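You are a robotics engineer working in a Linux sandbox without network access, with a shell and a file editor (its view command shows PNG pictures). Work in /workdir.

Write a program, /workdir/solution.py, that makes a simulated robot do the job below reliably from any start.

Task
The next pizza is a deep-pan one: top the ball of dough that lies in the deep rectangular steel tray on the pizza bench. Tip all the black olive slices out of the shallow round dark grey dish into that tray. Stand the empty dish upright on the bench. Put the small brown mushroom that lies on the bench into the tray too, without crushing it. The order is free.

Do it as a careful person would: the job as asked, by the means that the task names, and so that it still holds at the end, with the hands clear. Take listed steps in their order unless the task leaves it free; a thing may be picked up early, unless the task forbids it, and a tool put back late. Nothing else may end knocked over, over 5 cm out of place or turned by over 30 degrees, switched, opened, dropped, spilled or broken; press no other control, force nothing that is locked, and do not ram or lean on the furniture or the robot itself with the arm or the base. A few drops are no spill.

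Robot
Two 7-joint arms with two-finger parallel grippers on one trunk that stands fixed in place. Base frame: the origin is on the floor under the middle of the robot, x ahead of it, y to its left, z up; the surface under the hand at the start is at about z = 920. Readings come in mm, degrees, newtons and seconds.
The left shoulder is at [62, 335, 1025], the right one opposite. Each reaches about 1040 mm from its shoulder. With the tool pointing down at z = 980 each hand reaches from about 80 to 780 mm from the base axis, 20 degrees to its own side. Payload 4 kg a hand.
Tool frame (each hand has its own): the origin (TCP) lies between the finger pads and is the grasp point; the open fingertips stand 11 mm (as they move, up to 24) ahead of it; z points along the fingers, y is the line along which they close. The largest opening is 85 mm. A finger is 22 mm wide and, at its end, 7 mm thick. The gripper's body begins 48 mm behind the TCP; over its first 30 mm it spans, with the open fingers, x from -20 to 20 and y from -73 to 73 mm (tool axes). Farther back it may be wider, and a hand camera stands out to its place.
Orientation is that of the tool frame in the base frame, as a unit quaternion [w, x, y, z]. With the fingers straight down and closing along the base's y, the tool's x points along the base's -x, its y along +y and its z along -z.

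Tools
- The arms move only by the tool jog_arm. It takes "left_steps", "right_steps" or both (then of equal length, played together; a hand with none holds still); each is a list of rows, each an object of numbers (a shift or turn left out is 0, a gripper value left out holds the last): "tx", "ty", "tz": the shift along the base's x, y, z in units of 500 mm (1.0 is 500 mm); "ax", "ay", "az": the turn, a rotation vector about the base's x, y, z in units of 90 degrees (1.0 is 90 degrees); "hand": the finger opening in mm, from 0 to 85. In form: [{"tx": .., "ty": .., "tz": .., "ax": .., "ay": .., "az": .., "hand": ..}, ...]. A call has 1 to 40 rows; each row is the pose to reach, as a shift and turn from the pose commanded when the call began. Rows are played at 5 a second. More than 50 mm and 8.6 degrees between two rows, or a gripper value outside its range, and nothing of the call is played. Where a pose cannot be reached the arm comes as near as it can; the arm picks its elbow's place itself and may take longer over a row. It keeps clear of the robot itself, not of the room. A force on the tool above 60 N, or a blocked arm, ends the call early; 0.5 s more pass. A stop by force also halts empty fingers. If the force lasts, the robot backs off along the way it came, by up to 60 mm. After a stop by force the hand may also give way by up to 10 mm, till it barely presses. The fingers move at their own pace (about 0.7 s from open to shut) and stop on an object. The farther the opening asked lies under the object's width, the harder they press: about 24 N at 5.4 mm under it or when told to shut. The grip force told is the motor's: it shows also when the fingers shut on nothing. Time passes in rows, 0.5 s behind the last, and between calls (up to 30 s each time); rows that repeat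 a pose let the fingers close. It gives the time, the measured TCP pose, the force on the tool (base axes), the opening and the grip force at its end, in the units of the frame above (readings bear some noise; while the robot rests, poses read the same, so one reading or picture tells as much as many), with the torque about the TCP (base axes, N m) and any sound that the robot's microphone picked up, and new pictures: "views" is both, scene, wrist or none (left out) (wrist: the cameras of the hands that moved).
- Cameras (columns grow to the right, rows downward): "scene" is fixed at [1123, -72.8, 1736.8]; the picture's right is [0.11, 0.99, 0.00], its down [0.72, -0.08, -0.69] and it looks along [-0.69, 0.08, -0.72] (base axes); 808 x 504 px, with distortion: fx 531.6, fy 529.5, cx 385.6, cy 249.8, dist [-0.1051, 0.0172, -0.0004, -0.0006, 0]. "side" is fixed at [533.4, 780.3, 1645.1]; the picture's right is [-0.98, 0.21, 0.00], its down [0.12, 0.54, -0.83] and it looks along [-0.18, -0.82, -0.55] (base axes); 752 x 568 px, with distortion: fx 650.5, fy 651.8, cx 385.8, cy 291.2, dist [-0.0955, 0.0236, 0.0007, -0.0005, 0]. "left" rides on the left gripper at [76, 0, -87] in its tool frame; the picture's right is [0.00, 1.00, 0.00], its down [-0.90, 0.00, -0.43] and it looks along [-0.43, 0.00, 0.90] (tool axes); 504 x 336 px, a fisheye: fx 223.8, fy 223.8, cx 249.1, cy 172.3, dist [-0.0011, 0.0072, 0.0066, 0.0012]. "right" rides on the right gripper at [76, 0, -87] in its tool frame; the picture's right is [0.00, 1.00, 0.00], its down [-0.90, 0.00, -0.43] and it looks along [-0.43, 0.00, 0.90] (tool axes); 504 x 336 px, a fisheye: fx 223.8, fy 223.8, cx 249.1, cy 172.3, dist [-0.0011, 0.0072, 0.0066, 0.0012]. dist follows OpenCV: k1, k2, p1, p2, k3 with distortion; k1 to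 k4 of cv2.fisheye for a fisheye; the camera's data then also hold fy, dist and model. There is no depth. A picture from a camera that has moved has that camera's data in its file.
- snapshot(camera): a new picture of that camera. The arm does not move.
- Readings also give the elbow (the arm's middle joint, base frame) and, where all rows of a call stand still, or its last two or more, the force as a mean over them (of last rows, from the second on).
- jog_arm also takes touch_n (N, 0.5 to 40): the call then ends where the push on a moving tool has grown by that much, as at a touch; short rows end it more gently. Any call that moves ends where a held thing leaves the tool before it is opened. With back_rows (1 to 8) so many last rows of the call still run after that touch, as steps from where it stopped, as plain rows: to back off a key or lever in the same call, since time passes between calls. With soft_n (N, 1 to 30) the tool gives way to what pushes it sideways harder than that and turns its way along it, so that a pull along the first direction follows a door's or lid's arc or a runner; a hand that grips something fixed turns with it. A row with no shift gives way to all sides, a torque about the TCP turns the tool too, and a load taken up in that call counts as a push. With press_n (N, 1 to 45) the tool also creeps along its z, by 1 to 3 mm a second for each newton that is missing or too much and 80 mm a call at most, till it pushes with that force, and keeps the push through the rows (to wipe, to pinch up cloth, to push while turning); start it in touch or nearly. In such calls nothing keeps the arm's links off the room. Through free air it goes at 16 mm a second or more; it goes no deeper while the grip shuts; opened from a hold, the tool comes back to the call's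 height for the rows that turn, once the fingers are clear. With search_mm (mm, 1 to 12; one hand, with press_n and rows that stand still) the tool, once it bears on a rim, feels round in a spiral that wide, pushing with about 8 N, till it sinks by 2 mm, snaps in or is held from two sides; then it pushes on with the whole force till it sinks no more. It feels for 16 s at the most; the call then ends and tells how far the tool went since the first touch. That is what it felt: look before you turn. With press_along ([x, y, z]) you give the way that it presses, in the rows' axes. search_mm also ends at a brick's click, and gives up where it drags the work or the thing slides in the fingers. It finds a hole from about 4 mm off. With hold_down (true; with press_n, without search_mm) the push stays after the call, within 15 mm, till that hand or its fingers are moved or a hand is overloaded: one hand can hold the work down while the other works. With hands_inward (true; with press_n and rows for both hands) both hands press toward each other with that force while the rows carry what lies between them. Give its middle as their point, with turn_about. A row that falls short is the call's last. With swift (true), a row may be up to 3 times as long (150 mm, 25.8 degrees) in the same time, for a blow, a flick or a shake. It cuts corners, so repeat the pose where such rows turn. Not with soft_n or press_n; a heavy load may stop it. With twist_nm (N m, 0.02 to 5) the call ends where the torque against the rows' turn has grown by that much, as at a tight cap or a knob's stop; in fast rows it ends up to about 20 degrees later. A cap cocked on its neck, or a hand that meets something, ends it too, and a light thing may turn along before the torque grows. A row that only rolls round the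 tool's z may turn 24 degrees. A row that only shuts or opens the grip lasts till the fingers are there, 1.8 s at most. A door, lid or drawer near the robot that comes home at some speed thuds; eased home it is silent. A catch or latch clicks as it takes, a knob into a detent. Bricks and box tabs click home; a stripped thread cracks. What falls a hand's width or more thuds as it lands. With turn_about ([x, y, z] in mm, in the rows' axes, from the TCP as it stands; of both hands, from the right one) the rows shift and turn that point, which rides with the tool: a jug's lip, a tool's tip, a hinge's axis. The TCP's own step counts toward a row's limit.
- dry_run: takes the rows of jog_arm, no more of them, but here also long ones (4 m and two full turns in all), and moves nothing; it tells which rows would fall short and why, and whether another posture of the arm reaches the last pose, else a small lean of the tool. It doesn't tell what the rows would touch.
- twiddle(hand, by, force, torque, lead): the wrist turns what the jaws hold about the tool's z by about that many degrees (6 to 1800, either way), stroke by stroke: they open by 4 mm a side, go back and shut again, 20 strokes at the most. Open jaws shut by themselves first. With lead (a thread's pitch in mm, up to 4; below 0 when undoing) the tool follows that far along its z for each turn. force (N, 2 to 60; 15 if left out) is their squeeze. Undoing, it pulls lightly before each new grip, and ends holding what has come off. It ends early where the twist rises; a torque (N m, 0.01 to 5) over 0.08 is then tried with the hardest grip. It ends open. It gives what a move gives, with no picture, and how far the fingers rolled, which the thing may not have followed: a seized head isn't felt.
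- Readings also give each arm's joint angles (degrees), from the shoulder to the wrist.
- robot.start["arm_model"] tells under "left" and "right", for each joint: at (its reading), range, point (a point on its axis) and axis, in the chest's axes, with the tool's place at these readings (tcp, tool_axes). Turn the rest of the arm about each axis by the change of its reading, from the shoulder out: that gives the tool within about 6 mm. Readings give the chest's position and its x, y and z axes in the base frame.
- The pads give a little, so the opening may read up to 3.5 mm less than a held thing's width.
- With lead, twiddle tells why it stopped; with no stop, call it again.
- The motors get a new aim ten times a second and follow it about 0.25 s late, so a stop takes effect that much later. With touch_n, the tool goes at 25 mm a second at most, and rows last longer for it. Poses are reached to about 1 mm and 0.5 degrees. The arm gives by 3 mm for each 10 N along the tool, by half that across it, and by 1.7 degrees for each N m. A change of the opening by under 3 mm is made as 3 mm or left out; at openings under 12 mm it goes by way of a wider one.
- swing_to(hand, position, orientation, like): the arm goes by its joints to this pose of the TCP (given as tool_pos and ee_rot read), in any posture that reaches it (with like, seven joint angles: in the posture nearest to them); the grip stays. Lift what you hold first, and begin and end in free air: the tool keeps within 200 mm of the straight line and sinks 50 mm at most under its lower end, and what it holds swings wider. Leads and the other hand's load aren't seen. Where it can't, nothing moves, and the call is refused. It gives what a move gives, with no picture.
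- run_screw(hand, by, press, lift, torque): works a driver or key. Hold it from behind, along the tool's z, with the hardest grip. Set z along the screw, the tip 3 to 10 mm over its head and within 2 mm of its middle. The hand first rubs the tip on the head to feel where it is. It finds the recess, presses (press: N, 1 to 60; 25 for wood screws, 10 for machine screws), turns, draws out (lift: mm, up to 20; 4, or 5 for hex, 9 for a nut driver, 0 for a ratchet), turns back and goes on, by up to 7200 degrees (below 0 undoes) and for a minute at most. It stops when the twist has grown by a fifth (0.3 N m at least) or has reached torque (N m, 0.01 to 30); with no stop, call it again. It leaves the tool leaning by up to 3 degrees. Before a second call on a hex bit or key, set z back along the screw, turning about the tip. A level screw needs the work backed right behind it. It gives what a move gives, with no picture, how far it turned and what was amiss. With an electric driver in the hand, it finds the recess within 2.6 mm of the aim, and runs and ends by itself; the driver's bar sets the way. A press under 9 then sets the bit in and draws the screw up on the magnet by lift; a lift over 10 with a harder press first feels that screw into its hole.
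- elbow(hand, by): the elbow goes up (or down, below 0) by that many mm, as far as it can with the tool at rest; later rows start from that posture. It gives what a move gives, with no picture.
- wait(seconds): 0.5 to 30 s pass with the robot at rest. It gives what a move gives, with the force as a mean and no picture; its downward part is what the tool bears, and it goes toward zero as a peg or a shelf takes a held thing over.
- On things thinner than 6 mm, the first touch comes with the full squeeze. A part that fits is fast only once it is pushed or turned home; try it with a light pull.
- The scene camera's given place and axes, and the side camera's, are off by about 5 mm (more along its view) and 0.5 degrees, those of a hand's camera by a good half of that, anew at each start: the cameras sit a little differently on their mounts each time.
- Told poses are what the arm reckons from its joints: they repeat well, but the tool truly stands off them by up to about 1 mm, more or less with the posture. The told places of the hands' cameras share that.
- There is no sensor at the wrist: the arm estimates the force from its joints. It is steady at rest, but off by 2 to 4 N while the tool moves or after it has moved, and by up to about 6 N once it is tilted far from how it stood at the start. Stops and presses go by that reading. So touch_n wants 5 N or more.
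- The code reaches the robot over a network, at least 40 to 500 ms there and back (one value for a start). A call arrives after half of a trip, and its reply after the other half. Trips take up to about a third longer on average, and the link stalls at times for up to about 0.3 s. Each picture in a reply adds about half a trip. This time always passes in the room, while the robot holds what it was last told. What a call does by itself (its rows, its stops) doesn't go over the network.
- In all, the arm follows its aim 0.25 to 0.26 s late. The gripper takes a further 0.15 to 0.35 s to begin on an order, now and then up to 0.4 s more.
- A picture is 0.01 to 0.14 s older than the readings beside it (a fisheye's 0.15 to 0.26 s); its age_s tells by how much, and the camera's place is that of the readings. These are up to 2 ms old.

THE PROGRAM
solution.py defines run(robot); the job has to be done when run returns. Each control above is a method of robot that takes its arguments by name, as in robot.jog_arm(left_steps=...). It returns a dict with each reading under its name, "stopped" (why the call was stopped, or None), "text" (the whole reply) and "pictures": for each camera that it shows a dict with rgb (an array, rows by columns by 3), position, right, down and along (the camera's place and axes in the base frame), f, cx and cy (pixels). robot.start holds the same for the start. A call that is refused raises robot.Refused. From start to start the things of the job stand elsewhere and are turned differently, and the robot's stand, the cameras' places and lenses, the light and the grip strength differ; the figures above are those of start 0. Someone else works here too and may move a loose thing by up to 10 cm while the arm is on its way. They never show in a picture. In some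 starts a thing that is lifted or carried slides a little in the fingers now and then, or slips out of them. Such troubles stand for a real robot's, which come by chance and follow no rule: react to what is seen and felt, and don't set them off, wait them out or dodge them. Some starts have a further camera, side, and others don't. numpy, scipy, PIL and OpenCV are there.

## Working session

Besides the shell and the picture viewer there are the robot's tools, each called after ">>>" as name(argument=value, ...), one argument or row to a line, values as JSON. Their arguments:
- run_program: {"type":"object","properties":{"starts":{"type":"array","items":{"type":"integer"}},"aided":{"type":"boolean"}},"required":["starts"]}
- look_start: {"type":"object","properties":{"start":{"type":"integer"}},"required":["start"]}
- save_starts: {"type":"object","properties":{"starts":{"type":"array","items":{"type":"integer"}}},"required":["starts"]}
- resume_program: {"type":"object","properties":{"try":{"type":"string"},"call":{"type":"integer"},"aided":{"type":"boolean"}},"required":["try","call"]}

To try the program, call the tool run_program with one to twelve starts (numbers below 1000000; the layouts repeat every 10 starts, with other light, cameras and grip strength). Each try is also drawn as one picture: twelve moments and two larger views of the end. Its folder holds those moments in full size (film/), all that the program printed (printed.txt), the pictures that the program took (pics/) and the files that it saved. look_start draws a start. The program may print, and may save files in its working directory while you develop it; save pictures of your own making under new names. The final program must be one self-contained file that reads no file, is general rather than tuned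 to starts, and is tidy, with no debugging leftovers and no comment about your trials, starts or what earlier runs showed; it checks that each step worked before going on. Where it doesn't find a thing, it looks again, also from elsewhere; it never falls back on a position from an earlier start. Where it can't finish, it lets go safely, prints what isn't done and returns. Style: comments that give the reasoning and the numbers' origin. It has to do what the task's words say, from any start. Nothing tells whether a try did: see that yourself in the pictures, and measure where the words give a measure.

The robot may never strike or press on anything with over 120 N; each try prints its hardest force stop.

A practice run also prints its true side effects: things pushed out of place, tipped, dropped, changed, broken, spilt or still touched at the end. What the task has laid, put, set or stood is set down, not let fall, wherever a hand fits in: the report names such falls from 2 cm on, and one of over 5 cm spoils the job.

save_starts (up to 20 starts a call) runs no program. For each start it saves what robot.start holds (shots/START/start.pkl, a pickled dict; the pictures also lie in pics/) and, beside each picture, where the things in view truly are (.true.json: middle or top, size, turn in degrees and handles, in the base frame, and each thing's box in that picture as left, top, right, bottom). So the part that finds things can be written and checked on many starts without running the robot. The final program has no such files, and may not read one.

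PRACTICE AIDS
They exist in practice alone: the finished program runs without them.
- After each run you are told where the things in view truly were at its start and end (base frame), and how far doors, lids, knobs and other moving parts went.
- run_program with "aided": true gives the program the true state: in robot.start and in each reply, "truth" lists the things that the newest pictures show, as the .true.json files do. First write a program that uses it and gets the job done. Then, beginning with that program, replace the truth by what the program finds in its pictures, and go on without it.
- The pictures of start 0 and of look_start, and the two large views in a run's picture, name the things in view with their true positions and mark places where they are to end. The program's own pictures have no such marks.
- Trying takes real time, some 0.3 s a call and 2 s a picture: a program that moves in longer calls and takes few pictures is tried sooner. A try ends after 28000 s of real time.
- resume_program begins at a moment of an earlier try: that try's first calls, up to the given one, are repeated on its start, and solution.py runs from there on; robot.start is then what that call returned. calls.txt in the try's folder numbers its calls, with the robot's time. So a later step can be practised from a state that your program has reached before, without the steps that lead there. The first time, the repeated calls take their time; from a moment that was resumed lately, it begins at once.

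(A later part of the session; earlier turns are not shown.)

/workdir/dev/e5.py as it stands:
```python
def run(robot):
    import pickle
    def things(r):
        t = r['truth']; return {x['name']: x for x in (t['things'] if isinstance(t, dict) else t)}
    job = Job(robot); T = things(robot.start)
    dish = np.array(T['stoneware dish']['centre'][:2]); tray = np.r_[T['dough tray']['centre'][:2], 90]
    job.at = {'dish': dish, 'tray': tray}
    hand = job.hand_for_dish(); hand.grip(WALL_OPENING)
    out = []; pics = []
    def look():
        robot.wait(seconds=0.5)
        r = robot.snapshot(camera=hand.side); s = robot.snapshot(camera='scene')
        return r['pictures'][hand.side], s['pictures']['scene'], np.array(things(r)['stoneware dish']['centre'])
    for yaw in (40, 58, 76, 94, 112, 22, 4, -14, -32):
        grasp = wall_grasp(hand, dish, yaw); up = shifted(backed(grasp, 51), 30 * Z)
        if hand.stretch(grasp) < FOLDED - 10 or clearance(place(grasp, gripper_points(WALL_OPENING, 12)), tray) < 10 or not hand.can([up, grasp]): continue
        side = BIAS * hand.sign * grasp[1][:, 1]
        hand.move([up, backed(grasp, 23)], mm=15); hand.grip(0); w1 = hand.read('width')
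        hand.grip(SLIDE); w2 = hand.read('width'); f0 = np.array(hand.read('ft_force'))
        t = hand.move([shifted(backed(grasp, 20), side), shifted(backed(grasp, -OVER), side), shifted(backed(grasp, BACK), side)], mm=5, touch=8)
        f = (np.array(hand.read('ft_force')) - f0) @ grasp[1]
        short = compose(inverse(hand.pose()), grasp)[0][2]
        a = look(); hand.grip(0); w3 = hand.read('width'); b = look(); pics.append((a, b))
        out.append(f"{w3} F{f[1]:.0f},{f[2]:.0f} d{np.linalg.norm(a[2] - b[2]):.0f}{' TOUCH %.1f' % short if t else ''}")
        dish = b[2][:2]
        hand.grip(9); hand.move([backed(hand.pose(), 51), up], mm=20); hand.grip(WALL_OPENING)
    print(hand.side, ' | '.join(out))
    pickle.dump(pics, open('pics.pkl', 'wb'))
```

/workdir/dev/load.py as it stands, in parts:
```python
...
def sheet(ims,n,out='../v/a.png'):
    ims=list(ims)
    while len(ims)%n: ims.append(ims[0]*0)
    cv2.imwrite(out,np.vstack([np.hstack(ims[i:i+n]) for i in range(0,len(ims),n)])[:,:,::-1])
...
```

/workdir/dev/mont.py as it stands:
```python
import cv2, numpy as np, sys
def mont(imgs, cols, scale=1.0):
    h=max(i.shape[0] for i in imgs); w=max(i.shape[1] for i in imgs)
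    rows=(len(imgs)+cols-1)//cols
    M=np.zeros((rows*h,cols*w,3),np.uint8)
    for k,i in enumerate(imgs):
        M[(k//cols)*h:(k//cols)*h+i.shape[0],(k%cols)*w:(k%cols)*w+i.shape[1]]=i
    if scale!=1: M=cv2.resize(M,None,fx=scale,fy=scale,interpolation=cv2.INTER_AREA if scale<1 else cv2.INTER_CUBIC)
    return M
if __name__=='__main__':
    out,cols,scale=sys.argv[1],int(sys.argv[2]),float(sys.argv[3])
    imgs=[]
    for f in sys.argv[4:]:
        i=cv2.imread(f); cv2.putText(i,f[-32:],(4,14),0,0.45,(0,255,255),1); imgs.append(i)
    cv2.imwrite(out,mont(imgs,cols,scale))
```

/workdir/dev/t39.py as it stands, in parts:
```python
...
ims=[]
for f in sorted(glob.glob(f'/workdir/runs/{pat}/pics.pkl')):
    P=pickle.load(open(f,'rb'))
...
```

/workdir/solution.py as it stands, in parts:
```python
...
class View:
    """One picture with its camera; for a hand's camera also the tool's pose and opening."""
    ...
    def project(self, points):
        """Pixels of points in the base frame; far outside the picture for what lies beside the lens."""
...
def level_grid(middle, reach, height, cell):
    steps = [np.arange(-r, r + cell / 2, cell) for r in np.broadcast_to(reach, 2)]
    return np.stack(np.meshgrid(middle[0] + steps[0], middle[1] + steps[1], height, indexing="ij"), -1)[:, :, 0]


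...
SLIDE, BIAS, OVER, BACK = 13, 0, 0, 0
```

```bash
cd /workdir; cat > dev/e8.py <<'E'

def run(robot):
    r = robot.wait(seconds=0.5)
    R = Rotation.from_quat(np.roll(r['left_ee_rot'], -1)).as_matrix()
    z, y = R[:, 2], R[:, 1]
    print('y', y.round(2), 'z', z.round(2))
    ims = []
    def look():
        a = robot.snapshot(camera='left')['pictures']['left']['rgb']
        p = robot.snapshot(camera='scene')['pictures']['scene']; v = View(p); g = level_grid((500, -100), (251.5, 251.5), 925, 1.0)[::-1, ::-1]
        b = cv2.remap(p['rgb'], v.project(g), None, cv2.INTER_CUBIC)
        a = cv2.resize(a[100:310, 100:310], (504, 504), interpolation=cv2.INTER_CUBIC)
        ims.append(np.vstack([a, b]))
    def grip(o):
        r = robot.jog_arm(left_steps=[{'hand': float(o)}] * 4); print('grip', o, r['left_width'], r['left_finger_force'], r['left_ft_force'])
    def go(pts):
        r = robot.jog_arm(left_steps=[dict(zip(('tx', 'ty', 'tz'), map(float, p / 500))) for p in pts], touch_n=8); print('go', r['stopped'], r['left_ft_force'], r['left_tool_pos'])
    grip(SLIDE); look()
    go([k * z + BIAS * y for k in list(np.linspace(3, 23 + OVER, 6)) + [23 - BACK]]); look()
    grip(0); look()
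    cv2.imwrite('look.png', np.hstack(ims)[:, :, ::-1])
E
(cat src/*.py dev/e8.py; echo "SLIDE, BIAS, OVER, BACK = 13, 0, 0, 0") > solution.py
```

```text
(no output)
```

>>> resume_program(
  try="033_start45",
  call=74,
  aided=true,
)

```text
start 45: the program ran to its end; ended at 100 s after 10 calls; force stops 0; side effects: olive dish is still touched; picture: runs/038_start45/film.png
truly, at the start (base frame, mm): stoneware dish middle [400.0, -63.0, 943.0], turned 90.0 degrees; dough tray middle [660.0, 20.0, 970.0], turned 90.0 degrees; pizza bench top [677.0, -310.0, 920.0], turned 90.0 degrees; mushroom middle [481.0, 229.0, 942.0], turned 111.0 degrees
truly, at the end (base frame, mm): stoneware dish middle [402.0, -63.0, 943.0], turned 90.0 degrees; dough tray middle [660.0, 20.0, 970.0], turned 90.0 degrees; pizza bench top [677.0, -310.0, 920.0], turned 90.0 degrees; mushroom middle [615.0, 73.0, 946.0], turned -179.0 degrees; baking paper middle [565.0, -353.0, 924.0], its own corners [[732.0, -515.0, 971.0], [733.0, -197.0, 970.0], [388.0, -178.0, 920.0], [388.0, -526.0, 921.0]], 100% lying open; pizza middle [568.0, -348.0, 923.0]; top bench unit drawer middle [528.0, -290.0, 744.0], slid to 0.0 (shut 0.0, open 475.0); pepper strip middle [591.0, -465.0, 929.0]; dough ball middle [690.0, 20.0, 944.0]
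truly, parts that move: top bench unit drawer slides from 0 (shut) to 475 (open) mm: 0 at the start, 0 to 0 on the way, 0 at the end
y [-0.88 -0.01 -0.47] z [ 0.47  0.   -0.88]
grip 13 12.8 0.0 [0.0, 0.3, 0.3]
go None [-0.4, 0.7, -1.0] [314.9, -59.8, 951.4]
grip 0 5.1 42.2 [3.2, -0.6, 2.1]
```

View /workdir/runs/038_start45/look.png

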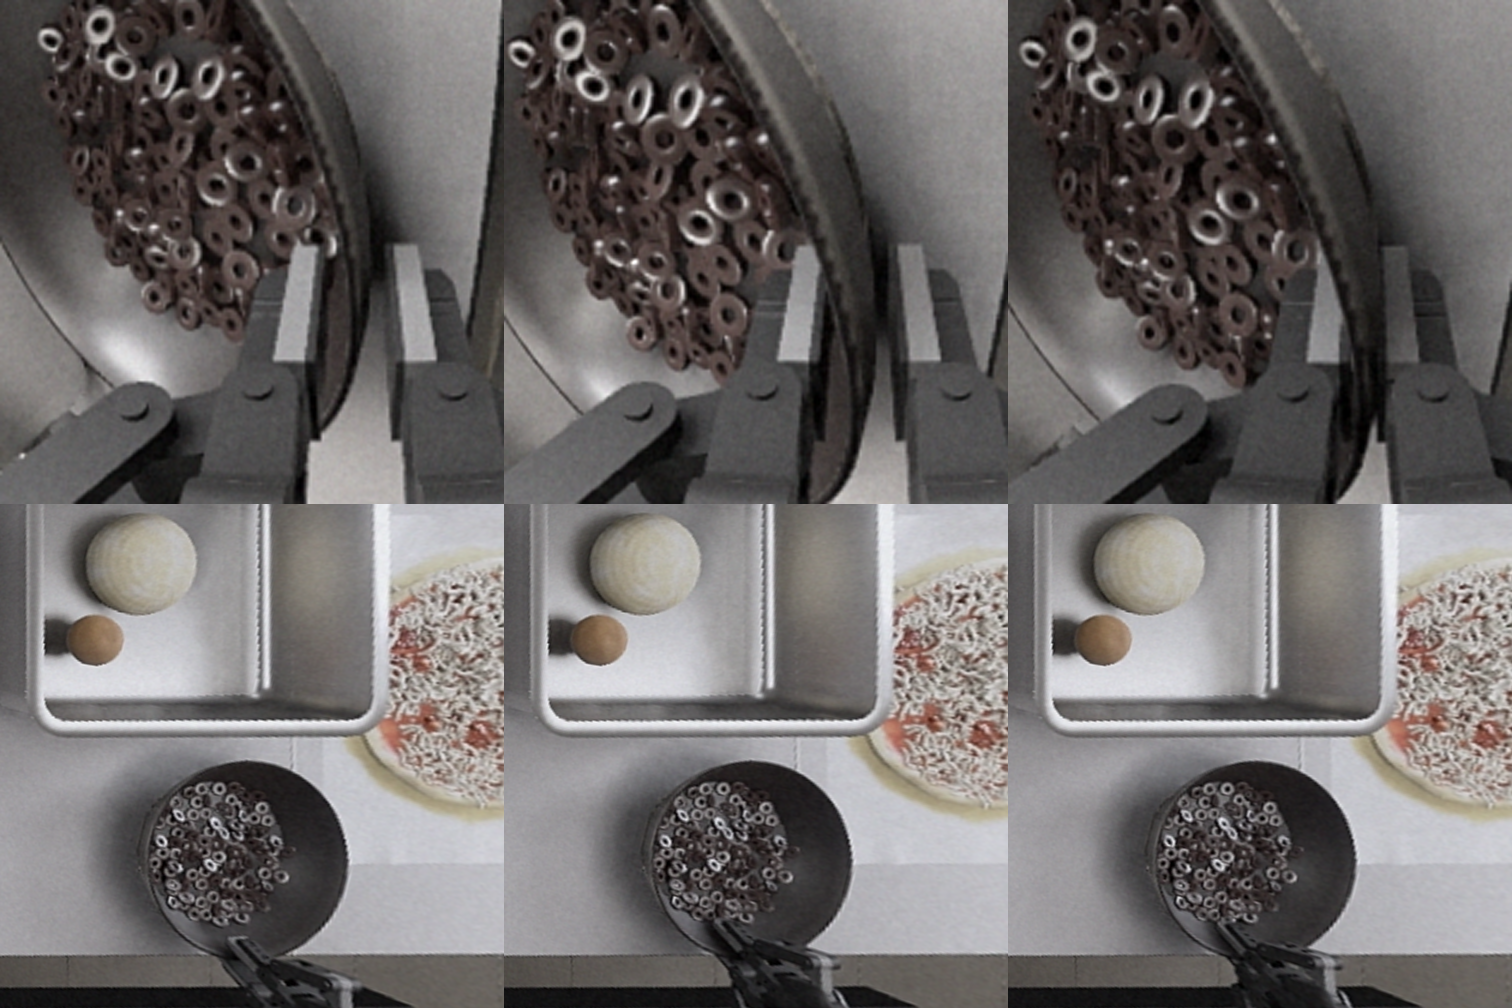

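```bash
cd /workdir; sed -i 's/side = BIAS \* hand.sign \* grasp\[1\]\[:, 1\]/side = BIAS * hand.sign * grasp[1][:, 1]; assert side @ np.r_[grasp[0][:2] - dish, 0] >= 0/' dev/e5.py; (cat src/*.py dev/e5.py; echo "SLIDE, BIAS, OVER, BACK = 9, 2, 2, 0") > solution.py; grep -n "side = BIAS" solution.py
```

```text
1065:        side = BIAS * hand.sign * grasp[1][:, 1]; assert side @ np.r_[grasp[0][:2] - dish, 0] >= 0
```

>>> run_program(
  starts=[45,41,46,48,24,40],
  aided=true,
)

```text
start 45: the program ran to its end; ended at 147 s after 111 calls; force stops 0; side effects: none; picture: runs/039_start45/film.png
truly, at the start (base frame, mm): stoneware dish middle [400.0, -63.0, 943.0], turned 90.0 degrees; dough tray middle [660.0, 20.0, 970.0], turned 90.0 degrees; pizza bench top [677.0, -310.0, 920.0], turned 90.0 degrees; mushroom middle [481.0, 229.0, 942.0], turned 111.0 degrees
truly, at the end (base frame, mm): stoneware dish middle [407.0, -59.0, 943.0], turned 94.0 degrees; dough tray middle [660.0, 20.0, 970.0], turned 90.0 degrees; pizza bench top [677.0, -310.0, 920.0], turned 90.0 degrees; mushroom middle [481.0, 229.0, 942.0], turned 111.0 degrees; dough ball middle [690.0, 20.0, 944.0]; baking paper middle [565.0, -353.0, 924.0], its own corners [[732.0, -515.0, 971.0], [733.0, -197.0, 970.0], [388.0, -178.0, 920.0], [388.0, -526.0, 921.0]], 100% lying open; pizza middle [568.0, -348.0, 923.0]; pepper strip middle [591.0, -465.0, 929.0]
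truly, parts that move: top bench unit drawer slides from 0 (shut) to 475 (open) mm: 0 at the start, 0 to 0 on the way, 0 at the end; second bench unit drawer slides from 0 (shut) to 475 (open) mm: 0 at the start, 0 to 0 on the way, 0 at the end
left 4.8 F-2,-1 d1 | 5.1 F-0,-0 d1 | 5.1 F-1,2 d0 TOUCH 2.4 | 4.5 F-0,-0 d4 TOUCH 12.6 | 6.1 F-2,-0 d1 TOUCH -0.6 | 5.6 F0,-0 d0 TOUCH 3.7 | 6.4 F-3,-0 d1

start 41: the program ran to its end; ended at 128 s after 97 calls; force stops 0; side effects: none; picture: runs/039_start41/film.png
truly, at the start (base frame, mm): stoneware dish middle [350.0, -113.0, 943.0], turned 90.0 degrees; dough tray middle [610.0, -30.0, 970.0], turned 90.0 degrees; pizza bench top [627.0, -360.0, 920.0], turned 90.0 degrees; mushroom middle [337.0, 120.0, 942.0], turned 158.0 degrees; dough ball middle [640.0, -30.0, 944.0]
truly, at the end (base frame, mm): stoneware dish middle [357.0, -107.0, 943.0], turned 100.0 degrees; dough tray middle [610.0, -30.0, 970.0], turned 90.0 degrees; pizza bench top [627.0, -360.0, 920.0], turned 90.0 degrees; mushroom middle [337.0, 120.0, 942.0], turned 158.0 degrees; pizza middle [518.0, -398.0, 923.0]; baking paper middle [515.0, -403.0, 924.0], its own corners [[682.0, -565.0, 971.0], [683.0, -247.0, 970.0], [338.0, -228.0, 920.0], [338.0, -576.0, 921.0]], 100% lying open; sauce ladle middle [315.0, 460.0, 950.0], turned 98.0 degrees; serving spoon middle [405.0, 450.0, 931.0], turned 93.0 degrees; kitchen scale tare button middle [499.0, 420.0, 939.0], slid to -0.0 (shut 0.0, open 2.0); top bench unit drawer middle [478.0, -340.0, 744.0], slid to 0.0 (shut 0.0, open 475.0); dough ball middle [640.0, -30.0, 944.0]; kitchen scale middle [585.0, 475.0, 929.0], turned -90.0 degrees; pepper strip middle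 [541.0, -515.0, 929.0]
truly, parts that move: kitchen scale tare button slides from 0 (shut) to 2 (open) mm: -0 at the start, -0 to -0 on the way, -0 at the end; top bench unit drawer slides from 0 (shut) to 475 (open) mm: 0 at the start, 0 to 0 on the way, 0 at the end; second bench unit drawer slides from 0 (shut) to 475 (open) mm: 0 at the start, 0 to 0 on the way, 0 at the end
right 4.8 F0,-0 d1 | 3.2 F2,-0 d5 TOUCH 10.8 | 4.8 F2,1 d0 TOUCH 0.7 | 5.2 F1,-2 d1 | 5.2 F1,1 d0 TOUCH -0.5 | 6.0 F4,-1 d1

start 46: the program ran to its end; ended at 182 s after 125 calls; force stops 0; side effects: none; picture: runs/039_start46/film.png
truly, at the start (base frame, mm): stoneware dish middle [350.0, -63.0, 943.0], turned 90.0 degrees; dough tray middle [610.0, 20.0, 970.0], turned 90.0 degrees; pizza bench top [627.0, -310.0, 920.0], turned 90.0 degrees; mushroom middle [420.0, 89.0, 942.0], turned -61.0 degrees; pizza middle [518.0, -348.0, 923.0]; baking paper middle [515.0, -353.0, 924.0], its own corners [[682.0, -515.0, 971.0], [683.0, -197.0, 970.0], [338.0, -178.0, 920.0], [338.0, -526.0, 921.0]], 100% lying open
truly, at the end (base frame, mm): stoneware dish middle [354.0, -74.0, 943.0], turned 81.0 degrees; dough tray middle [610.0, 20.0, 970.0], turned 90.0 degrees; pizza bench top [627.0, -310.0, 920.0], turned 90.0 degrees; mushroom middle [420.0, 89.0, 942.0], turned -61.0 degrees; baking paper middle [515.0, -353.0, 924.0], its own corners [[682.0, -515.0, 971.0], [683.0, -197.0, 970.0], [338.0, -178.0, 920.0], [338.0, -526.0, 921.0]], 100% lying open; dough ball middle [640.0, 20.0, 944.0]; pizza middle [518.0, -348.0, 923.0]; pepper strip middle [541.0, -465.0, 929.0]
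truly, parts that move: top bench unit drawer slides from 0 (shut) to 475 (open) mm: 0 at the start, 0 to 0 on the way, 0 at the end; second bench unit drawer slides from 0 (shut) to 475 (open) mm: 0 at the start, 0 to 0 on the way, 0 at the end
left 4.9 F1,-1 d1 | 4.9 F1,-2 d1 | 4.9 F0,-0 d1 | 5.2 F-1,-2 d1 | 6.3 F-2,-0 d1 TOUCH 2.0 | 5.9 F0,3 d2 TOUCH 4.6 | 6.3 F-1,-2 d1 | 5.9 F0,-1 d1

start 48: the program ran to its end; ended at 180 s after 139 calls; force stops 0; side effects: none; picture: runs/039_start48/film.png
truly, at the start (base frame, mm): stoneware dish middle [400.0, -113.0, 943.0], turned 90.0 degrees; dough tray middle [660.0, -30.0, 970.0], turned 90.0 degrees; pizza bench top [677.0, -360.0, 920.0], turned 90.0 degrees; mushroom middle [434.0, 214.0, 942.0], turned -161.0 degrees
truly, at the end (base frame, mm): stoneware dish middle [406.0, -103.0, 943.0], turned 101.0 degrees; dough tray middle [660.0, -30.0, 970.0], turned 90.0 degrees; pizza bench top [677.0, -360.0, 920.0], turned 90.0 degrees; mushroom middle [434.0, 214.0, 942.0], turned -161.0 degrees; pizza middle [568.0, -398.0, 923.0]; sauce ladle middle [365.0, 460.0, 950.0], turned 98.0 degrees; baking paper middle [565.0, -403.0, 924.0], its own corners [[732.0, -565.0, 971.0], [733.0, -246.0, 970.0], [388.0, -228.0, 920.0], [388.0, -576.0, 921.0]], 100% lying open; serving spoon middle [455.0, 450.0, 931.0], turned 93.0 degrees; kitchen scale tare button middle [549.0, 420.0, 939.0], slid to -0.0 (shut 0.0, open 2.0); top bench unit drawer middle [528.0, -340.0, 744.0], slid to 0.0 (shut 0.0, open 475.0); dough ball middle [690.0, -30.0, 944.0]; pepper strip middle [591.0, -514.0, 929.0]; kitchen scale middle [635.0, 475.0, 929.0], turned -90.0 degrees
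truly, parts that move: kitchen scale tare button slides from 0 (shut) to 2 (open) mm: -0 at the start, -0 to -0 on the way, -0 at the end; top bench unit drawer slides from 0 (shut) to 475 (open) mm: 0 at the start, 0 to 0 on the way, 0 at the end; second bench unit drawer slides from 0 (shut) to 475 (open) mm: 0 at the start, 0 to 0 on the way, 0 at the end
right 4.8 F1,-1 d1 TOUCH -0.2 | 5.2 F0,-1 d0 | 5.2 F2,1 d1 TOUCH -0.5 | 4.8 F2,0 d1 | 5.2 F1,2 d1 | 4.8 F1,-2 d4 TOUCH 16.4 | 6.3 F-0,0 d0 TOUCH 2.0 | 6.3 F2,1 d1 | 5.7 F2,-2 d0

start 24: the program ran to its end; ended at 186 s after 139 calls; force stops 0; side effects: none; picture: runs/039_start24/film.png
truly, at the start (base frame, mm): stoneware dish middle [395.0, -13.0, 943.0], turned -2.0 degrees; dough tray middle [660.0, 20.0, 970.0], turned 90.0 degrees; pizza bench top [677.0, -310.0, 920.0], turned 90.0 degrees; mushroom middle [587.0, 264.0, 942.0], turned 2.0 degrees
truly, at the end (base frame, mm): stoneware dish middle [410.0, -19.0, 943.0], turned -2.0 degrees; dough tray middle [660.0, 20.0, 970.0], turned 90.0 degrees; pizza bench top [677.0, -310.0, 920.0], turned 90.0 degrees; mushroom middle [587.0, 264.0, 942.0], turned 2.0 degrees; dough ball middle [690.0, 20.0, 944.0]; baking paper middle [565.0, -353.0, 924.0], its own corners [[732.0, -515.0, 971.0], [733.0, -197.0, 970.0], [388.0, -178.0, 920.0], [388.0, -526.0, 921.0]], 100% lying open; pizza middle [568.0, -348.0, 923.0]; pepper strip middle [591.0, -465.0, 929.0]; kitchen scale tare button middle [549.0, 470.0, 939.0], slid to -0.0 (shut 0.0, open 2.0)
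truly, parts that move: top bench unit drawer slides from 0 (shut) to 475 (open) mm: 0 at the start, 0 to 0 on the way, 0 at the end; second bench unit drawer slides from 0 (shut) to 475 (open) mm: 0 at the start, 0 to 0 on the way, 0 at the end; kitchen scale tare button slides from 0 (shut) to 2 (open) mm: -0 at the start, -0 to -0 on the way, -0 at the end
left 6.3 F-1,1 d1 TOUCH 2.0 | 6.7 F-2,0 d0 | 6.7 F-2,1 d1 | 6.7 F-2,0 d1 | 6.7 F-3,-2 d0 | 4.8 F-2,0 d2 TOUCH 0.4 | 4.8 F-1,-0 d0 TOUCH 2.0 | 5.2 F-0,1 d1 TOUCH -2.1 | 4.8 F-2,1 d1

start 40: the program ran to its end; ended at 157 s after 124 calls; force stops 0; side effects: none; picture: runs/039_start40/film.png
truly, at the start (base frame, mm): stoneware dish middle [376.0, -92.0, 943.0], turned 98.0 degrees; dough tray middle [660.0, -30.0, 970.0], turned 90.0 degrees; pizza bench top [677.0, -360.0, 920.0], turned 90.0 degrees; mushroom middle [316.0, 215.0, 942.0], turned -165.0 degrees
truly, at the end (base frame, mm): stoneware dish middle [381.0, -92.0, 943.0], turned 102.0 degrees; dough tray middle [660.0, -30.0, 970.0], turned 90.0 degrees; pizza bench top [677.0, -360.0, 920.0], turned 90.0 degrees; mushroom middle [316.0, 215.0, 942.0], turned -165.0 degrees; sauce ladle middle [365.0, 460.0, 950.0], turned 98.0 degrees; pizza middle [568.0, -398.0, 923.0]; baking paper middle [565.0, -403.0, 924.0], its own corners [[732.0, -565.0, 971.0], [733.0, -247.0, 970.0], [388.0, -228.0, 920.0], [388.0, -576.0, 921.0]], 100% lying open; serving spoon middle [455.0, 450.0, 931.0], turned 93.0 degrees; kitchen scale tare button middle [549.0, 420.0, 939.0], slid to -0.0 (shut 0.0, open 2.0); top bench unit drawer middle [528.0, -340.0, 744.0], slid to 0.0 (shut 0.0, open 475.0); dough ball middle [690.0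, -30.0, 944.0]; pepper strip middle [591.0, -515.0, 929.0]; kitchen scale middle [635.0, 475.0, 929.0], turned -90.0 degrees
truly, parts that move: kitchen scale tare button slides from 0 (shut) to 2 (open) mm: -0 at the start, -0 to -0 on the way, -0 at the end; top bench unit drawer slides from 0 (shut) to 475 (open) mm: 0 at the start, 0 to 0 on the way, 0 at the end; second bench unit drawer slides from 0 (shut) to 475 (open) mm: 0 at the start, 0 to 0 on the way, 0 at the end
right 5.7 F1,0 d1 TOUCH 6.7 | 5.7 F1,-1 d1 | 4.7 F2,-2 d1 | 5.2 F0,1 d1 | 5.2 F2,-0 d1 | 6.5 F2,1 d1 TOUCH 2.9 | 6.5 F3,-1 d1 | 5.2 F2,1 d1 TOUCH 1.0
```

```bash
cd /workdir/dev; cat > t38.py <<'E'
from load import *
pat=sys.argv[1]
ims=[]
dis=cv2.DISOpticalFlow_create(cv2.DISOPTICAL_FLOW_PRESET_MEDIUM); dis.setFinestScale(0)
for f in sorted(glob.glob(f'/workdir/runs/{pat}/pics.pkl')):
    P=pickle.load(open(f,'rb')); row=[]
    for k,(a,b) in enumerate(P):
        g=[]
        for s in (a,b):
            v=View(s[0]); G=level_grid(s[2],90,937,0.75)
            im=cv2.remap(s[0]['rgb'],v.project(G),None,cv2.INTER_CUBIC); g.append(im)
        L=[np.log(cv2.GaussianBlur(x.astype(np.float32).mean(2),(0,0),1.2)+20) for x in g]
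        L=[x-cv2.GaussianBlur(x,(0,0),15) for x in L]
        U=[np.clip(128+x*150,0,255).astype(np.uint8) for x in L]
        fl=dis.calc(U[0],U[1],None); n=len(fl)
        yy,xx=np.indices((n,n)).astype(np.float32); m=np.hypot(xx-n/2,yy-n/2)<75
        B=np.stack([np.ones_like(xx),xx,yy,xx*xx,xx*yy,yy*yy],-1)
        w=m.astype(float)
        for _ in range(6):
            c=np.linalg.lstsq(B[m]*w[m,None],fl[m]*w[m,None],rcond=None)[0]; res=np.linalg.norm(fl-B@c,axis=2); w=m/(1+(res/0.4)**2)
        F=(B@c).astype(np.float32)
        W=cv2.remap(L[1],xx+F[...,0],yy+F[...,1],cv2.INTER_LINEAR)
        d=cv2.GaussianBlur(np.abs(W-L[0]),(0,0),2)
        im=np.clip(g[1].astype(np.float32)*1.4,0,255); al=np.clip((d-0.08)/0.08,0,1)[...,None]*0.7
        im=(im*(1-al)+al*np.array([255,0,0])).astype(np.uint8)
        cv2.putText(im,f.split('/')[-2][-2:]+' %d'%k,(4,14),0,0.45,(255,255,0),1)
        ims.append(cv2.resize(im,(200,200),interpolation=cv2.INTER_AREA))
sheet(ims,8)
E
python3 t38.py '037_*'
```

```text
(no output)
```

View /workdir/v/a.png

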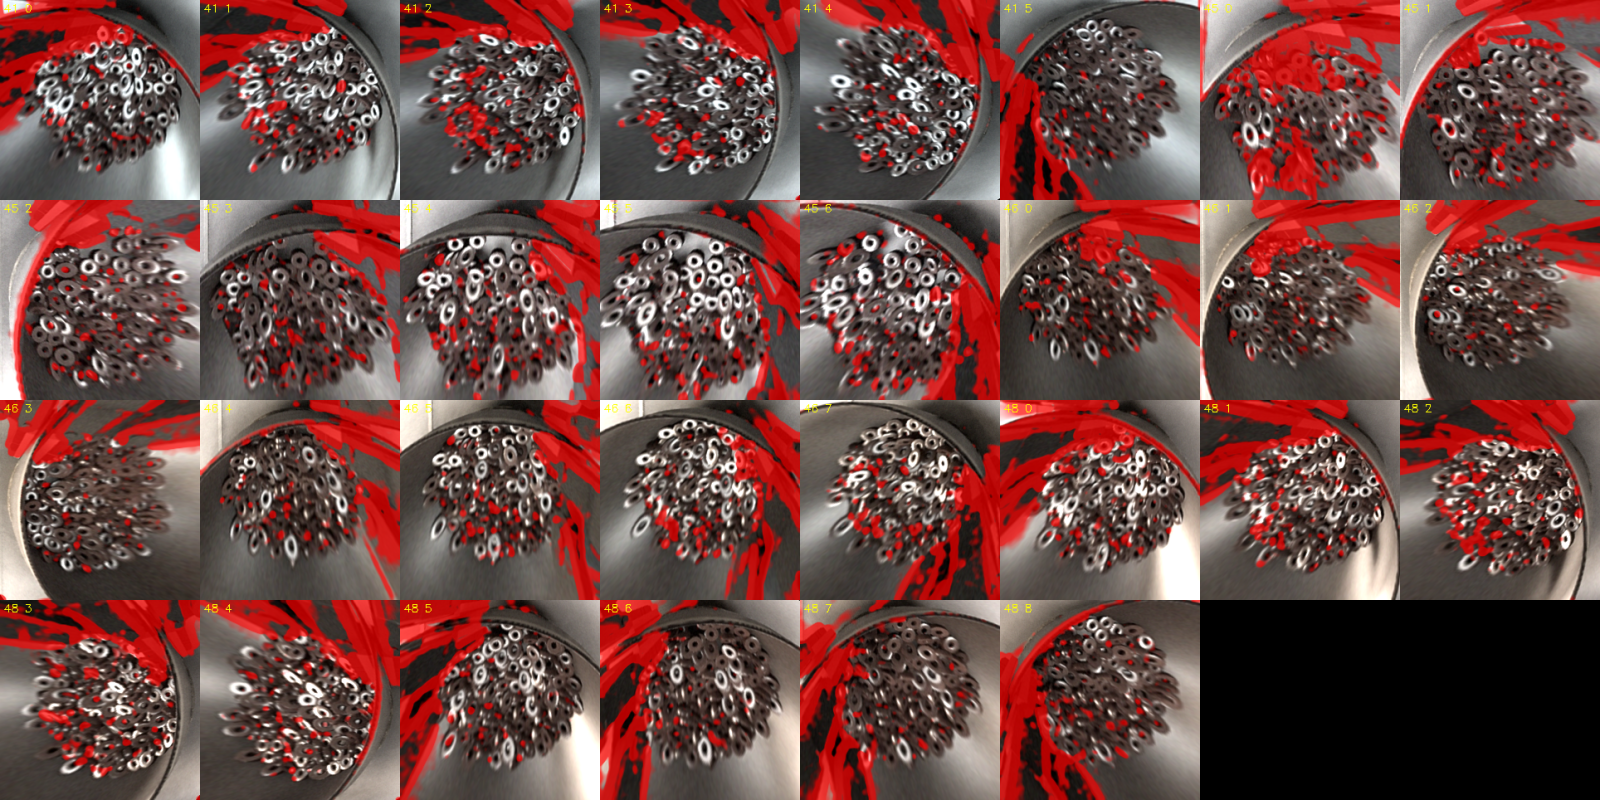

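```bash
cd /workdir; (cat src/*.py dev/e5.py; echo "SLIDE, BIAS, OVER, BACK = 9, 0, 0, 0") > solution.py
```

```text
(no output)
```

>>> run_program(
  starts=[45,41,46,48],
  aided=true,
)

```text
start 45: the program ran to its end; ended at 147 s after 111 calls; force stops 0; side effects: none; picture: runs/040_start45/film.png
truly, at the start (base frame, mm): stoneware dish middle [400.0, -63.0, 943.0], turned 90.0 degrees; dough tray middle [660.0, 20.0, 970.0], turned 90.0 degrees; pizza bench top [677.0, -310.0, 920.0], turned 90.0 degrees; mushroom middle [481.0, 229.0, 942.0], turned 111.0 degrees
truly, at the end (base frame, mm): stoneware dish middle [413.0, -63.0, 943.0], turned 92.0 degrees; dough tray middle [660.0, 20.0, 970.0], turned 90.0 degrees; pizza bench top [677.0, -310.0, 920.0], turned 90.0 degrees; mushroom middle [481.0, 229.0, 942.0], turned 111.0 degrees; dough ball middle [690.0, 20.0, 944.0]; baking paper middle [565.0, -353.0, 924.0], its own corners [[732.0, -515.0, 971.0], [733.0, -197.0, 970.0], [388.0, -178.0, 920.0], [388.0, -526.0, 921.0]], 100% lying open; pizza middle [568.0, -348.0, 923.0]; pepper strip middle [591.0, -465.0, 929.0]
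truly, parts that move: top bench unit drawer slides from 0 (shut) to 475 (open) mm: 0 at the start, 0 to 0 on the way, 0 at the end; second bench unit drawer slides from 0 (shut) to 475 (open) mm: 0 at the start, 0 to 0 on the way, 0 at the end
left 4.8 F-1,0 d0 | 4.8 F0,-0 d0 | 5.6 F0,-0 d0 | 6.4 F-1,-1 d1 | 6.1 F1,0 d0 | 6.4 F-0,-0 d1 | 6.4 F1,-0 d0

start 41: the program ran to its end; ended at 130 s after 97 calls; force stops 0; side effects: none; picture: runs/040_start41/film.png
truly, at the start (base frame, mm): stoneware dish middle [350.0, -113.0, 943.0], turned 90.0 degrees; dough tray middle [610.0, -30.0, 970.0], turned 90.0 degrees; pizza bench top [627.0, -360.0, 920.0], turned 90.0 degrees; mushroom middle [337.0, 120.0, 942.0], turned 158.0 degrees; dough ball middle [640.0, -30.0, 944.0]
truly, at the end (base frame, mm): stoneware dish middle [363.0, -111.0, 943.0], turned 100.0 degrees; dough tray middle [610.0, -30.0, 970.0], turned 90.0 degrees; pizza bench top [627.0, -360.0, 920.0], turned 90.0 degrees; mushroom middle [337.0, 120.0, 942.0], turned 158.0 degrees; pizza middle [518.0, -398.0, 923.0]; baking paper middle [515.0, -403.0, 924.0], its own corners [[682.0, -565.0, 971.0], [683.0, -247.0, 970.0], [338.0, -228.0, 920.0], [338.0, -576.0, 921.0]], 100% lying open; sauce ladle middle [315.0, 460.0, 950.0], turned 98.0 degrees; serving spoon middle [405.0, 450.0, 931.0], turned 93.0 degrees; kitchen scale tare button middle [499.0, 420.0, 939.0], slid to -0.0 (shut 0.0, open 2.0); top bench unit drawer middle [478.0, -340.0, 744.0], slid to 0.0 (shut 0.0, open 475.0); dough ball middle [640.0, -30.0, 944.0]; pepper strip middle [541.0, -515.0, 929.0]; kitchen scale middle [585.0, 475.0, 929.0], turned -90.0 degrees
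truly, parts that move: kitchen scale tare button slides from 0 (shut) to 2 (open) mm: -0 at the start, -0 to -0 on the way, -0 at the end; top bench unit drawer slides from 0 (shut) to 475 (open) mm: 0 at the start, 0 to 0 on the way, 0 at the end
right 4.8 F0,1 d0 | 4.8 F-0,-2 d0 | 4.8 F0,-1 d1 | 5.2 F2,0 d0 | 5.2 F-2,-2 d0 | 5.6 F0,1 d0

start 46: the program ran to its end; ended at 183 s after 125 calls; force stops 0; side effects: none; picture: runs/040_start46/film.png
truly, at the start (base frame, mm): stoneware dish middle [350.0, -63.0, 943.0], turned 90.0 degrees; dough tray middle [610.0, 20.0, 970.0], turned 90.0 degrees; pizza bench top [627.0, -310.0, 920.0], turned 90.0 degrees; mushroom middle [420.0, 89.0, 942.0], turned -61.0 degrees; pizza middle [518.0, -348.0, 923.0]; baking paper middle [515.0, -353.0, 924.0], its own corners [[682.0, -515.0, 971.0], [683.0, -197.0, 970.0], [338.0, -178.0, 920.0], [338.0, -526.0, 921.0]], 100% lying open
truly, at the end (base frame, mm): stoneware dish middle [364.0, -77.0, 944.0], turned 81.0 degrees; dough tray middle [610.0, 20.0, 970.0], turned 90.0 degrees; pizza bench top [627.0, -310.0, 920.0], turned 90.0 degrees; mushroom middle [420.0, 89.0, 942.0], turned -61.0 degrees; dough ball middle [640.0, 20.0, 944.0]; baking paper middle [515.0, -353.0, 924.0], its own corners [[682.0, -515.0, 971.0], [683.0, -197.0, 970.0], [338.0, -178.0, 920.0], [338.0, -526.0, 921.0]], 100% lying open; pizza middle [518.0, -348.0, 923.0]; pepper strip middle [541.0, -465.0, 929.0]
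truly, parts that move: top bench unit drawer slides from 0 (shut) to 475 (open) mm: 0 at the start, 0 to 0 on the way, 0 at the end; second bench unit drawer slides from 0 (shut) to 475 (open) mm: 0 at the start, 0 to 0 on the way, 0 at the end
left 4.9 F1,-2 d0 | 4.9 F1,-2 d0 | 4.9 F-1,-4 d0 | 5.9 F-1,-1 d0 | 6.3 F0,-0 d0 | 6.3 F0,1 d0 | 6.3 F2,1 d0 | 5.9 F2,-2 d0

start 48: the program ran to its end; ended at 181 s after 139 calls; force stops 0; side effects: none; picture: runs/040_start48/film.png
truly, at the start (base frame, mm): stoneware dish middle [400.0, -113.0, 943.0], turned 90.0 degrees; dough tray middle [660.0, -30.0, 970.0], turned 90.0 degrees; pizza bench top [677.0, -360.0, 920.0], turned 90.0 degrees; mushroom middle [434.0, 214.0, 942.0], turned -161.0 degrees
truly, at the end (base frame, mm): stoneware dish middle [418.0, -104.0, 943.0], turned 100.0 degrees; dough tray middle [660.0, -30.0, 970.0], turned 90.0 degrees; pizza bench top [677.0, -360.0, 920.0], turned 90.0 degrees; mushroom middle [434.0, 214.0, 942.0], turned -161.0 degrees; pizza middle [568.0, -398.0, 923.0]; baking paper middle [565.0, -403.0, 924.0], its own corners [[732.0, -565.0, 971.0], [733.0, -246.0, 970.0], [388.0, -228.0, 920.0], [388.0, -576.0, 921.0]], 100% lying open; sauce ladle middle [365.0, 460.0, 950.0], turned 98.0 degrees; serving spoon middle [455.0, 450.0, 931.0], turned 93.0 degrees; kitchen scale tare button middle [549.0, 420.0, 939.0], slid to -0.0 (shut 0.0, open 2.0); top bench unit drawer middle [528.0, -340.0, 744.0], slid to 0.0 (shut 0.0, open 475.0); dough ball middle [690.0, -30.0, 944.0]; pepper strip middle [591.0, -514.0, 929.0]; kitchen scale middle [635.0, 475.0, 929.0], turned -90.0 degrees
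truly, parts that move: kitchen scale tare button slides from 0 (shut) to 2 (open) mm: -0 at the start, -0 to -0 on the way, -0 at the end; top bench unit drawer slides from 0 (shut) to 475 (open) mm: 0 at the start, 0 to 0 on the way, 0 at the end; second bench unit drawer slides from 0 (shut) to 475 (open) mm: 0 at the start, 0 to 0 on the way, 0 at the end
right 4.8 F-1,0 d0 | 4.8 F-2,1 d0 | 5.2 F2,1 d0 | 5.2 F0,-1 d0 | 5.7 F1,2 d0 | 6.7 F1,-0 d0 | 6.7 F1,1 d0 | 6.3 F1,-0 d1 | 5.7 F1,-0 d0
```

```bash
cd /workdir/dev; python3 t38.py '040_*'
```

```text
(no output)
```

View /workdir/v/a.png

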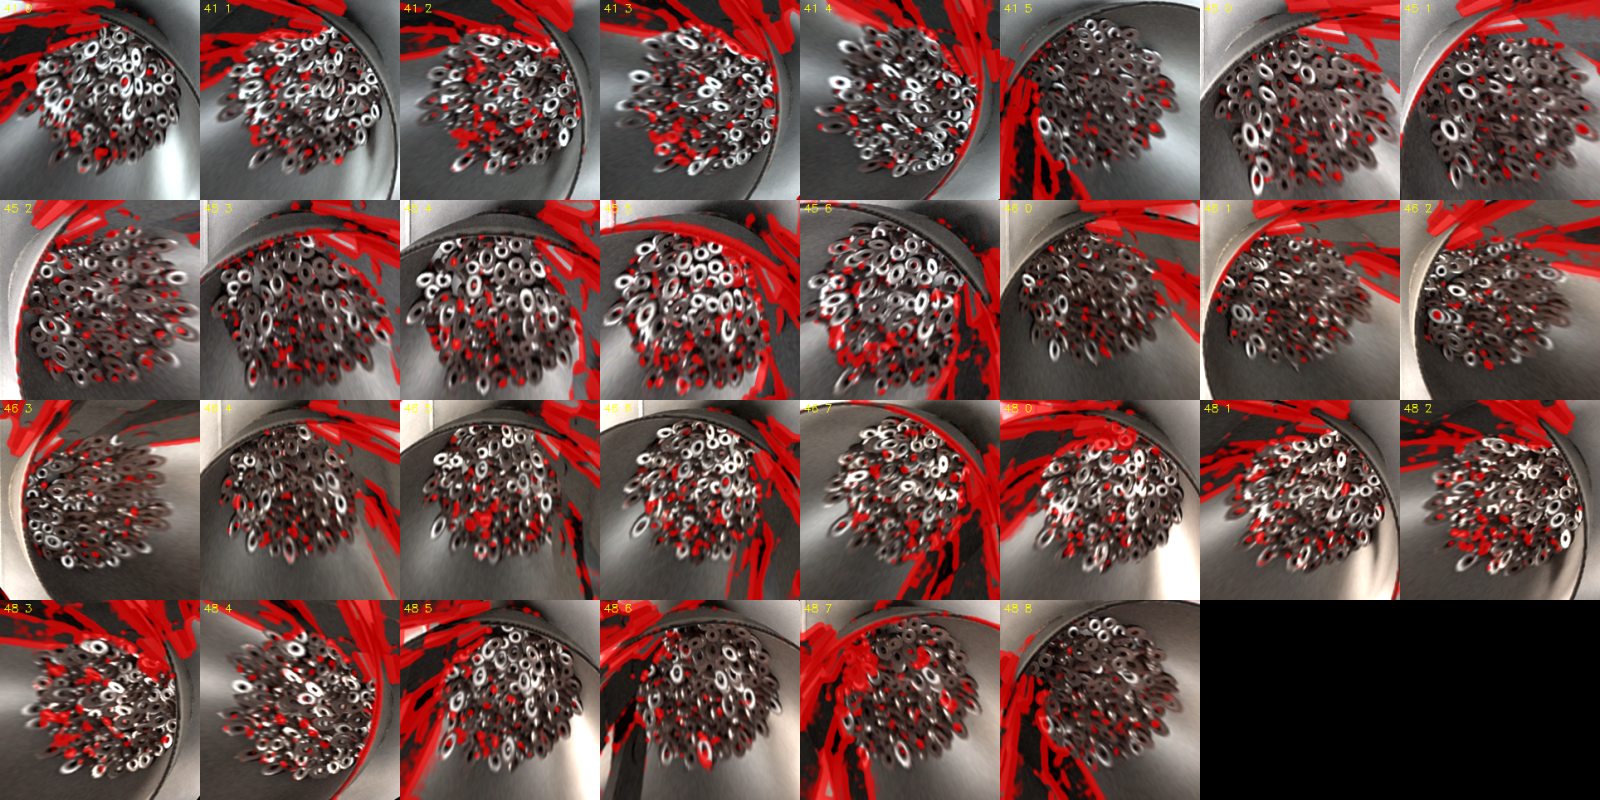

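```bash
cd /workdir; (cat src/*.py dev/e5.py; echo "SLIDE, BIAS, OVER, BACK = 9, 0, 1, 1") > solution.py
```

```text
(no output)
```

>>> run_program(
  starts=[45,41,46,48],
  aided=true,
)

```text
start 45: the program ran to its end; ended at 147 s after 111 calls; force stops 0; side effects: none; picture: runs/041_start45/film.png
truly, at the start (base frame, mm): stoneware dish middle [400.0, -63.0, 943.0], turned 90.0 degrees; dough tray middle [660.0, 20.0, 970.0], turned 90.0 degrees; pizza bench top [677.0, -310.0, 920.0], turned 90.0 degrees; mushroom middle [481.0, 229.0, 942.0], turned 111.0 degrees
truly, at the end (base frame, mm): stoneware dish middle [408.0, -68.0, 943.0], turned 86.0 degrees; dough tray middle [660.0, 20.0, 970.0], turned 90.0 degrees; pizza bench top [677.0, -310.0, 920.0], turned 90.0 degrees; mushroom middle [481.0, 229.0, 942.0], turned 111.0 degrees; dough ball middle [690.0, 20.0, 944.0]; baking paper middle [565.0, -353.0, 924.0], its own corners [[732.0, -515.0, 971.0], [733.0, -197.0, 970.0], [388.0, -178.0, 920.0], [388.0, -526.0, 921.0]], 100% lying open; pizza middle [568.0, -348.0, 923.0]; pepper strip middle [591.0, -465.0, 929.0]
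truly, parts that move: top bench unit drawer slides from 0 (shut) to 475 (open) mm: 0 at the start, 0 to 0 on the way, 0 at the end; second bench unit drawer slides from 0 (shut) to 475 (open) mm: 0 at the start, 0 to 0 on the way, 0 at the end
left 4.8 F-1,0 d0 | 5.1 F1,1 d1 | 5.6 F1,-0 d0 | 6.1 F-1,-0 d0 | 6.4 F0,-1 d0 | 6.4 F1,1 d2 | 6.4 F0,0 d0

start 41: the program ran to its end; ended at 128 s after 97 calls; force stops 0; side effects: none; picture: runs/041_start41/film.png
truly, at the start (base frame, mm): stoneware dish middle [350.0, -113.0, 943.0], turned 90.0 degrees; dough tray middle [610.0, -30.0, 970.0], turned 90.0 degrees; pizza bench top [627.0, -360.0, 920.0], turned 90.0 degrees; mushroom middle [337.0, 120.0, 942.0], turned 158.0 degrees; dough ball middle [640.0, -30.0, 944.0]
truly, at the end (base frame, mm): stoneware dish middle [361.0, -108.0, 943.0], turned 100.0 degrees; dough tray middle [610.0, -30.0, 970.0], turned 90.0 degrees; pizza bench top [627.0, -360.0, 920.0], turned 90.0 degrees; mushroom middle [337.0, 120.0, 942.0], turned 158.0 degrees; pizza middle [518.0, -398.0, 923.0]; baking paper middle [515.0, -403.0, 924.0], its own corners [[682.0, -565.0, 971.0], [683.0, -247.0, 970.0], [338.0, -228.0, 920.0], [338.0, -576.0, 921.0]], 100% lying open; sauce ladle middle [315.0, 460.0, 950.0], turned 98.0 degrees; serving spoon middle [405.0, 450.0, 931.0], turned 93.0 degrees; kitchen scale tare button middle [499.0, 420.0, 939.0], slid to -0.0 (shut 0.0, open 2.0); top bench unit drawer middle [478.0, -340.0, 744.0], slid to 0.0 (shut 0.0, open 475.0); dough ball middle [640.0, -30.0, 944.0]; pepper strip middle [541.0, -515.0, 929.0]; kitchen scale middle [585.0, 475.0, 929.0], turned -90.0 degrees
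truly, parts that move: kitchen scale tare button slides from 0 (shut) to 2 (open) mm: -0 at the start, -0 to -0 on the way, -0 at the end; top bench unit drawer slides from 0 (shut) to 475 (open) mm: 0 at the start, 0 to 0 on the way, 0 at the end
right 4.8 F-1,1 d0 | 4.8 F2,-0 d0 | 4.8 F-0,-2 d1 | 4.8 F-2,-2 d0 | 5.2 F-2,-2 d1 | 6.0 F-0,-1 d0

start 46: the program ran to its end; ended at 184 s after 125 calls; force stops 0; side effects: none; picture: runs/041_start46/film.png
truly, at the start (base frame, mm): stoneware dish middle [350.0, -63.0, 943.0], turned 90.0 degrees; dough tray middle [610.0, 20.0, 970.0], turned 90.0 degrees; pizza bench top [627.0, -310.0, 920.0], turned 90.0 degrees; mushroom middle [420.0, 89.0, 942.0], turned -61.0 degrees; pizza middle [518.0, -348.0, 923.0]; baking paper middle [515.0, -353.0, 924.0], its own corners [[682.0, -515.0, 971.0], [683.0, -197.0, 970.0], [338.0, -178.0, 920.0], [338.0, -526.0, 921.0]], 100% lying open
truly, at the end (base frame, mm): stoneware dish middle [365.0, -75.0, 943.0], turned 84.0 degrees; dough tray middle [610.0, 20.0, 970.0], turned 90.0 degrees; pizza bench top [627.0, -310.0, 920.0], turned 90.0 degrees; mushroom middle [420.0, 89.0, 942.0], turned -61.0 degrees; dough ball middle [640.0, 20.0, 944.0]; baking paper middle [515.0, -353.0, 924.0], its own corners [[682.0, -515.0, 971.0], [683.0, -197.0, 970.0], [338.0, -178.0, 920.0], [338.0, -526.0, 921.0]], 100% lying open; pizza middle [518.0, -348.0, 923.0]; pepper strip middle [541.0, -465.0, 929.0]
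truly, parts that move: top bench unit drawer slides from 0 (shut) to 475 (open) mm: 0 at the start, 0 to 0 on the way, 0 at the end; second bench unit drawer slides from 0 (shut) to 475 (open) mm: 0 at the start, 0 to 0 on the way, 0 at the end
left 4.9 F0,-1 d0 | 4.9 F0,0 d0 | 5.2 F-1,-2 d0 | 5.2 F0,1 d0 | 6.3 F0,1 d1 | 6.3 F-0,0 d1 | 6.3 F2,-0 d0 | 6.3 F-1,0 d0

start 48: the program ran to its end; ended at 181 s after 139 calls; force stops 0; side effects: none; picture: runs/041_start48/film.png
truly, at the start (base frame, mm): stoneware dish middle [400.0, -113.0, 943.0], turned 90.0 degrees; dough tray middle [660.0, -30.0, 970.0], turned 90.0 degrees; pizza bench top [677.0, -360.0, 920.0], turned 90.0 degrees; mushroom middle [434.0, 214.0, 942.0], turned -161.0 degrees
truly, at the end (base frame, mm): stoneware dish middle [418.0, -104.0, 943.0], turned 102.0 degrees; dough tray middle [660.0, -30.0, 970.0], turned 90.0 degrees; pizza bench top [677.0, -360.0, 920.0], turned 90.0 degrees; mushroom middle [434.0, 214.0, 942.0], turned -161.0 degrees; pizza middle [568.0, -398.0, 923.0]; baking paper middle [565.0, -403.0, 924.0], its own corners [[732.0, -565.0, 971.0], [733.0, -246.0, 970.0], [388.0, -228.0, 920.0], [388.0, -576.0, 921.0]], 100% lying open; sauce ladle middle [365.0, 460.0, 950.0], turned 98.0 degrees; serving spoon middle [455.0, 450.0, 931.0], turned 93.0 degrees; kitchen scale tare button middle [549.0, 420.0, 939.0], slid to -0.0 (shut 0.0, open 2.0); top bench unit drawer middle [528.0, -340.0, 744.0], slid to 0.0 (shut 0.0, open 475.0); dough ball middle [690.0, -30.0, 944.0]; pepper strip middle [591.0, -514.0, 929.0]; kitchen scale middle [635.0, 475.0, 929.0], turned -90.0 degrees
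truly, parts that move: kitchen scale tare button slides from 0 (shut) to 2 (open) mm: -0 at the start, -0 to -0 on the way, -0 at the end; top bench unit drawer slides from 0 (shut) to 475 (open) mm: 0 at the start, 0 to 0 on the way, 0 at the end; second bench unit drawer slides from 0 (shut) to 475 (open) mm: 0 at the start, 0 to 0 on the way, 0 at the end
right 4.8 F1,1 d0 | 4.8 F-2,1 d1 | 4.8 F-1,-0 d0 | 4.8 F-3,1 d0 | 4.8 F-0,1 d1 | 6.3 F-3,-1 d0 | 6.3 F-0,-1 d0 | 6.1 F-2,1 d0 | 4.8 F1,-1 d0
```

```bash
cd /workdir/dev; python3 t38.py '041_*'
```

```text
(no output)
```

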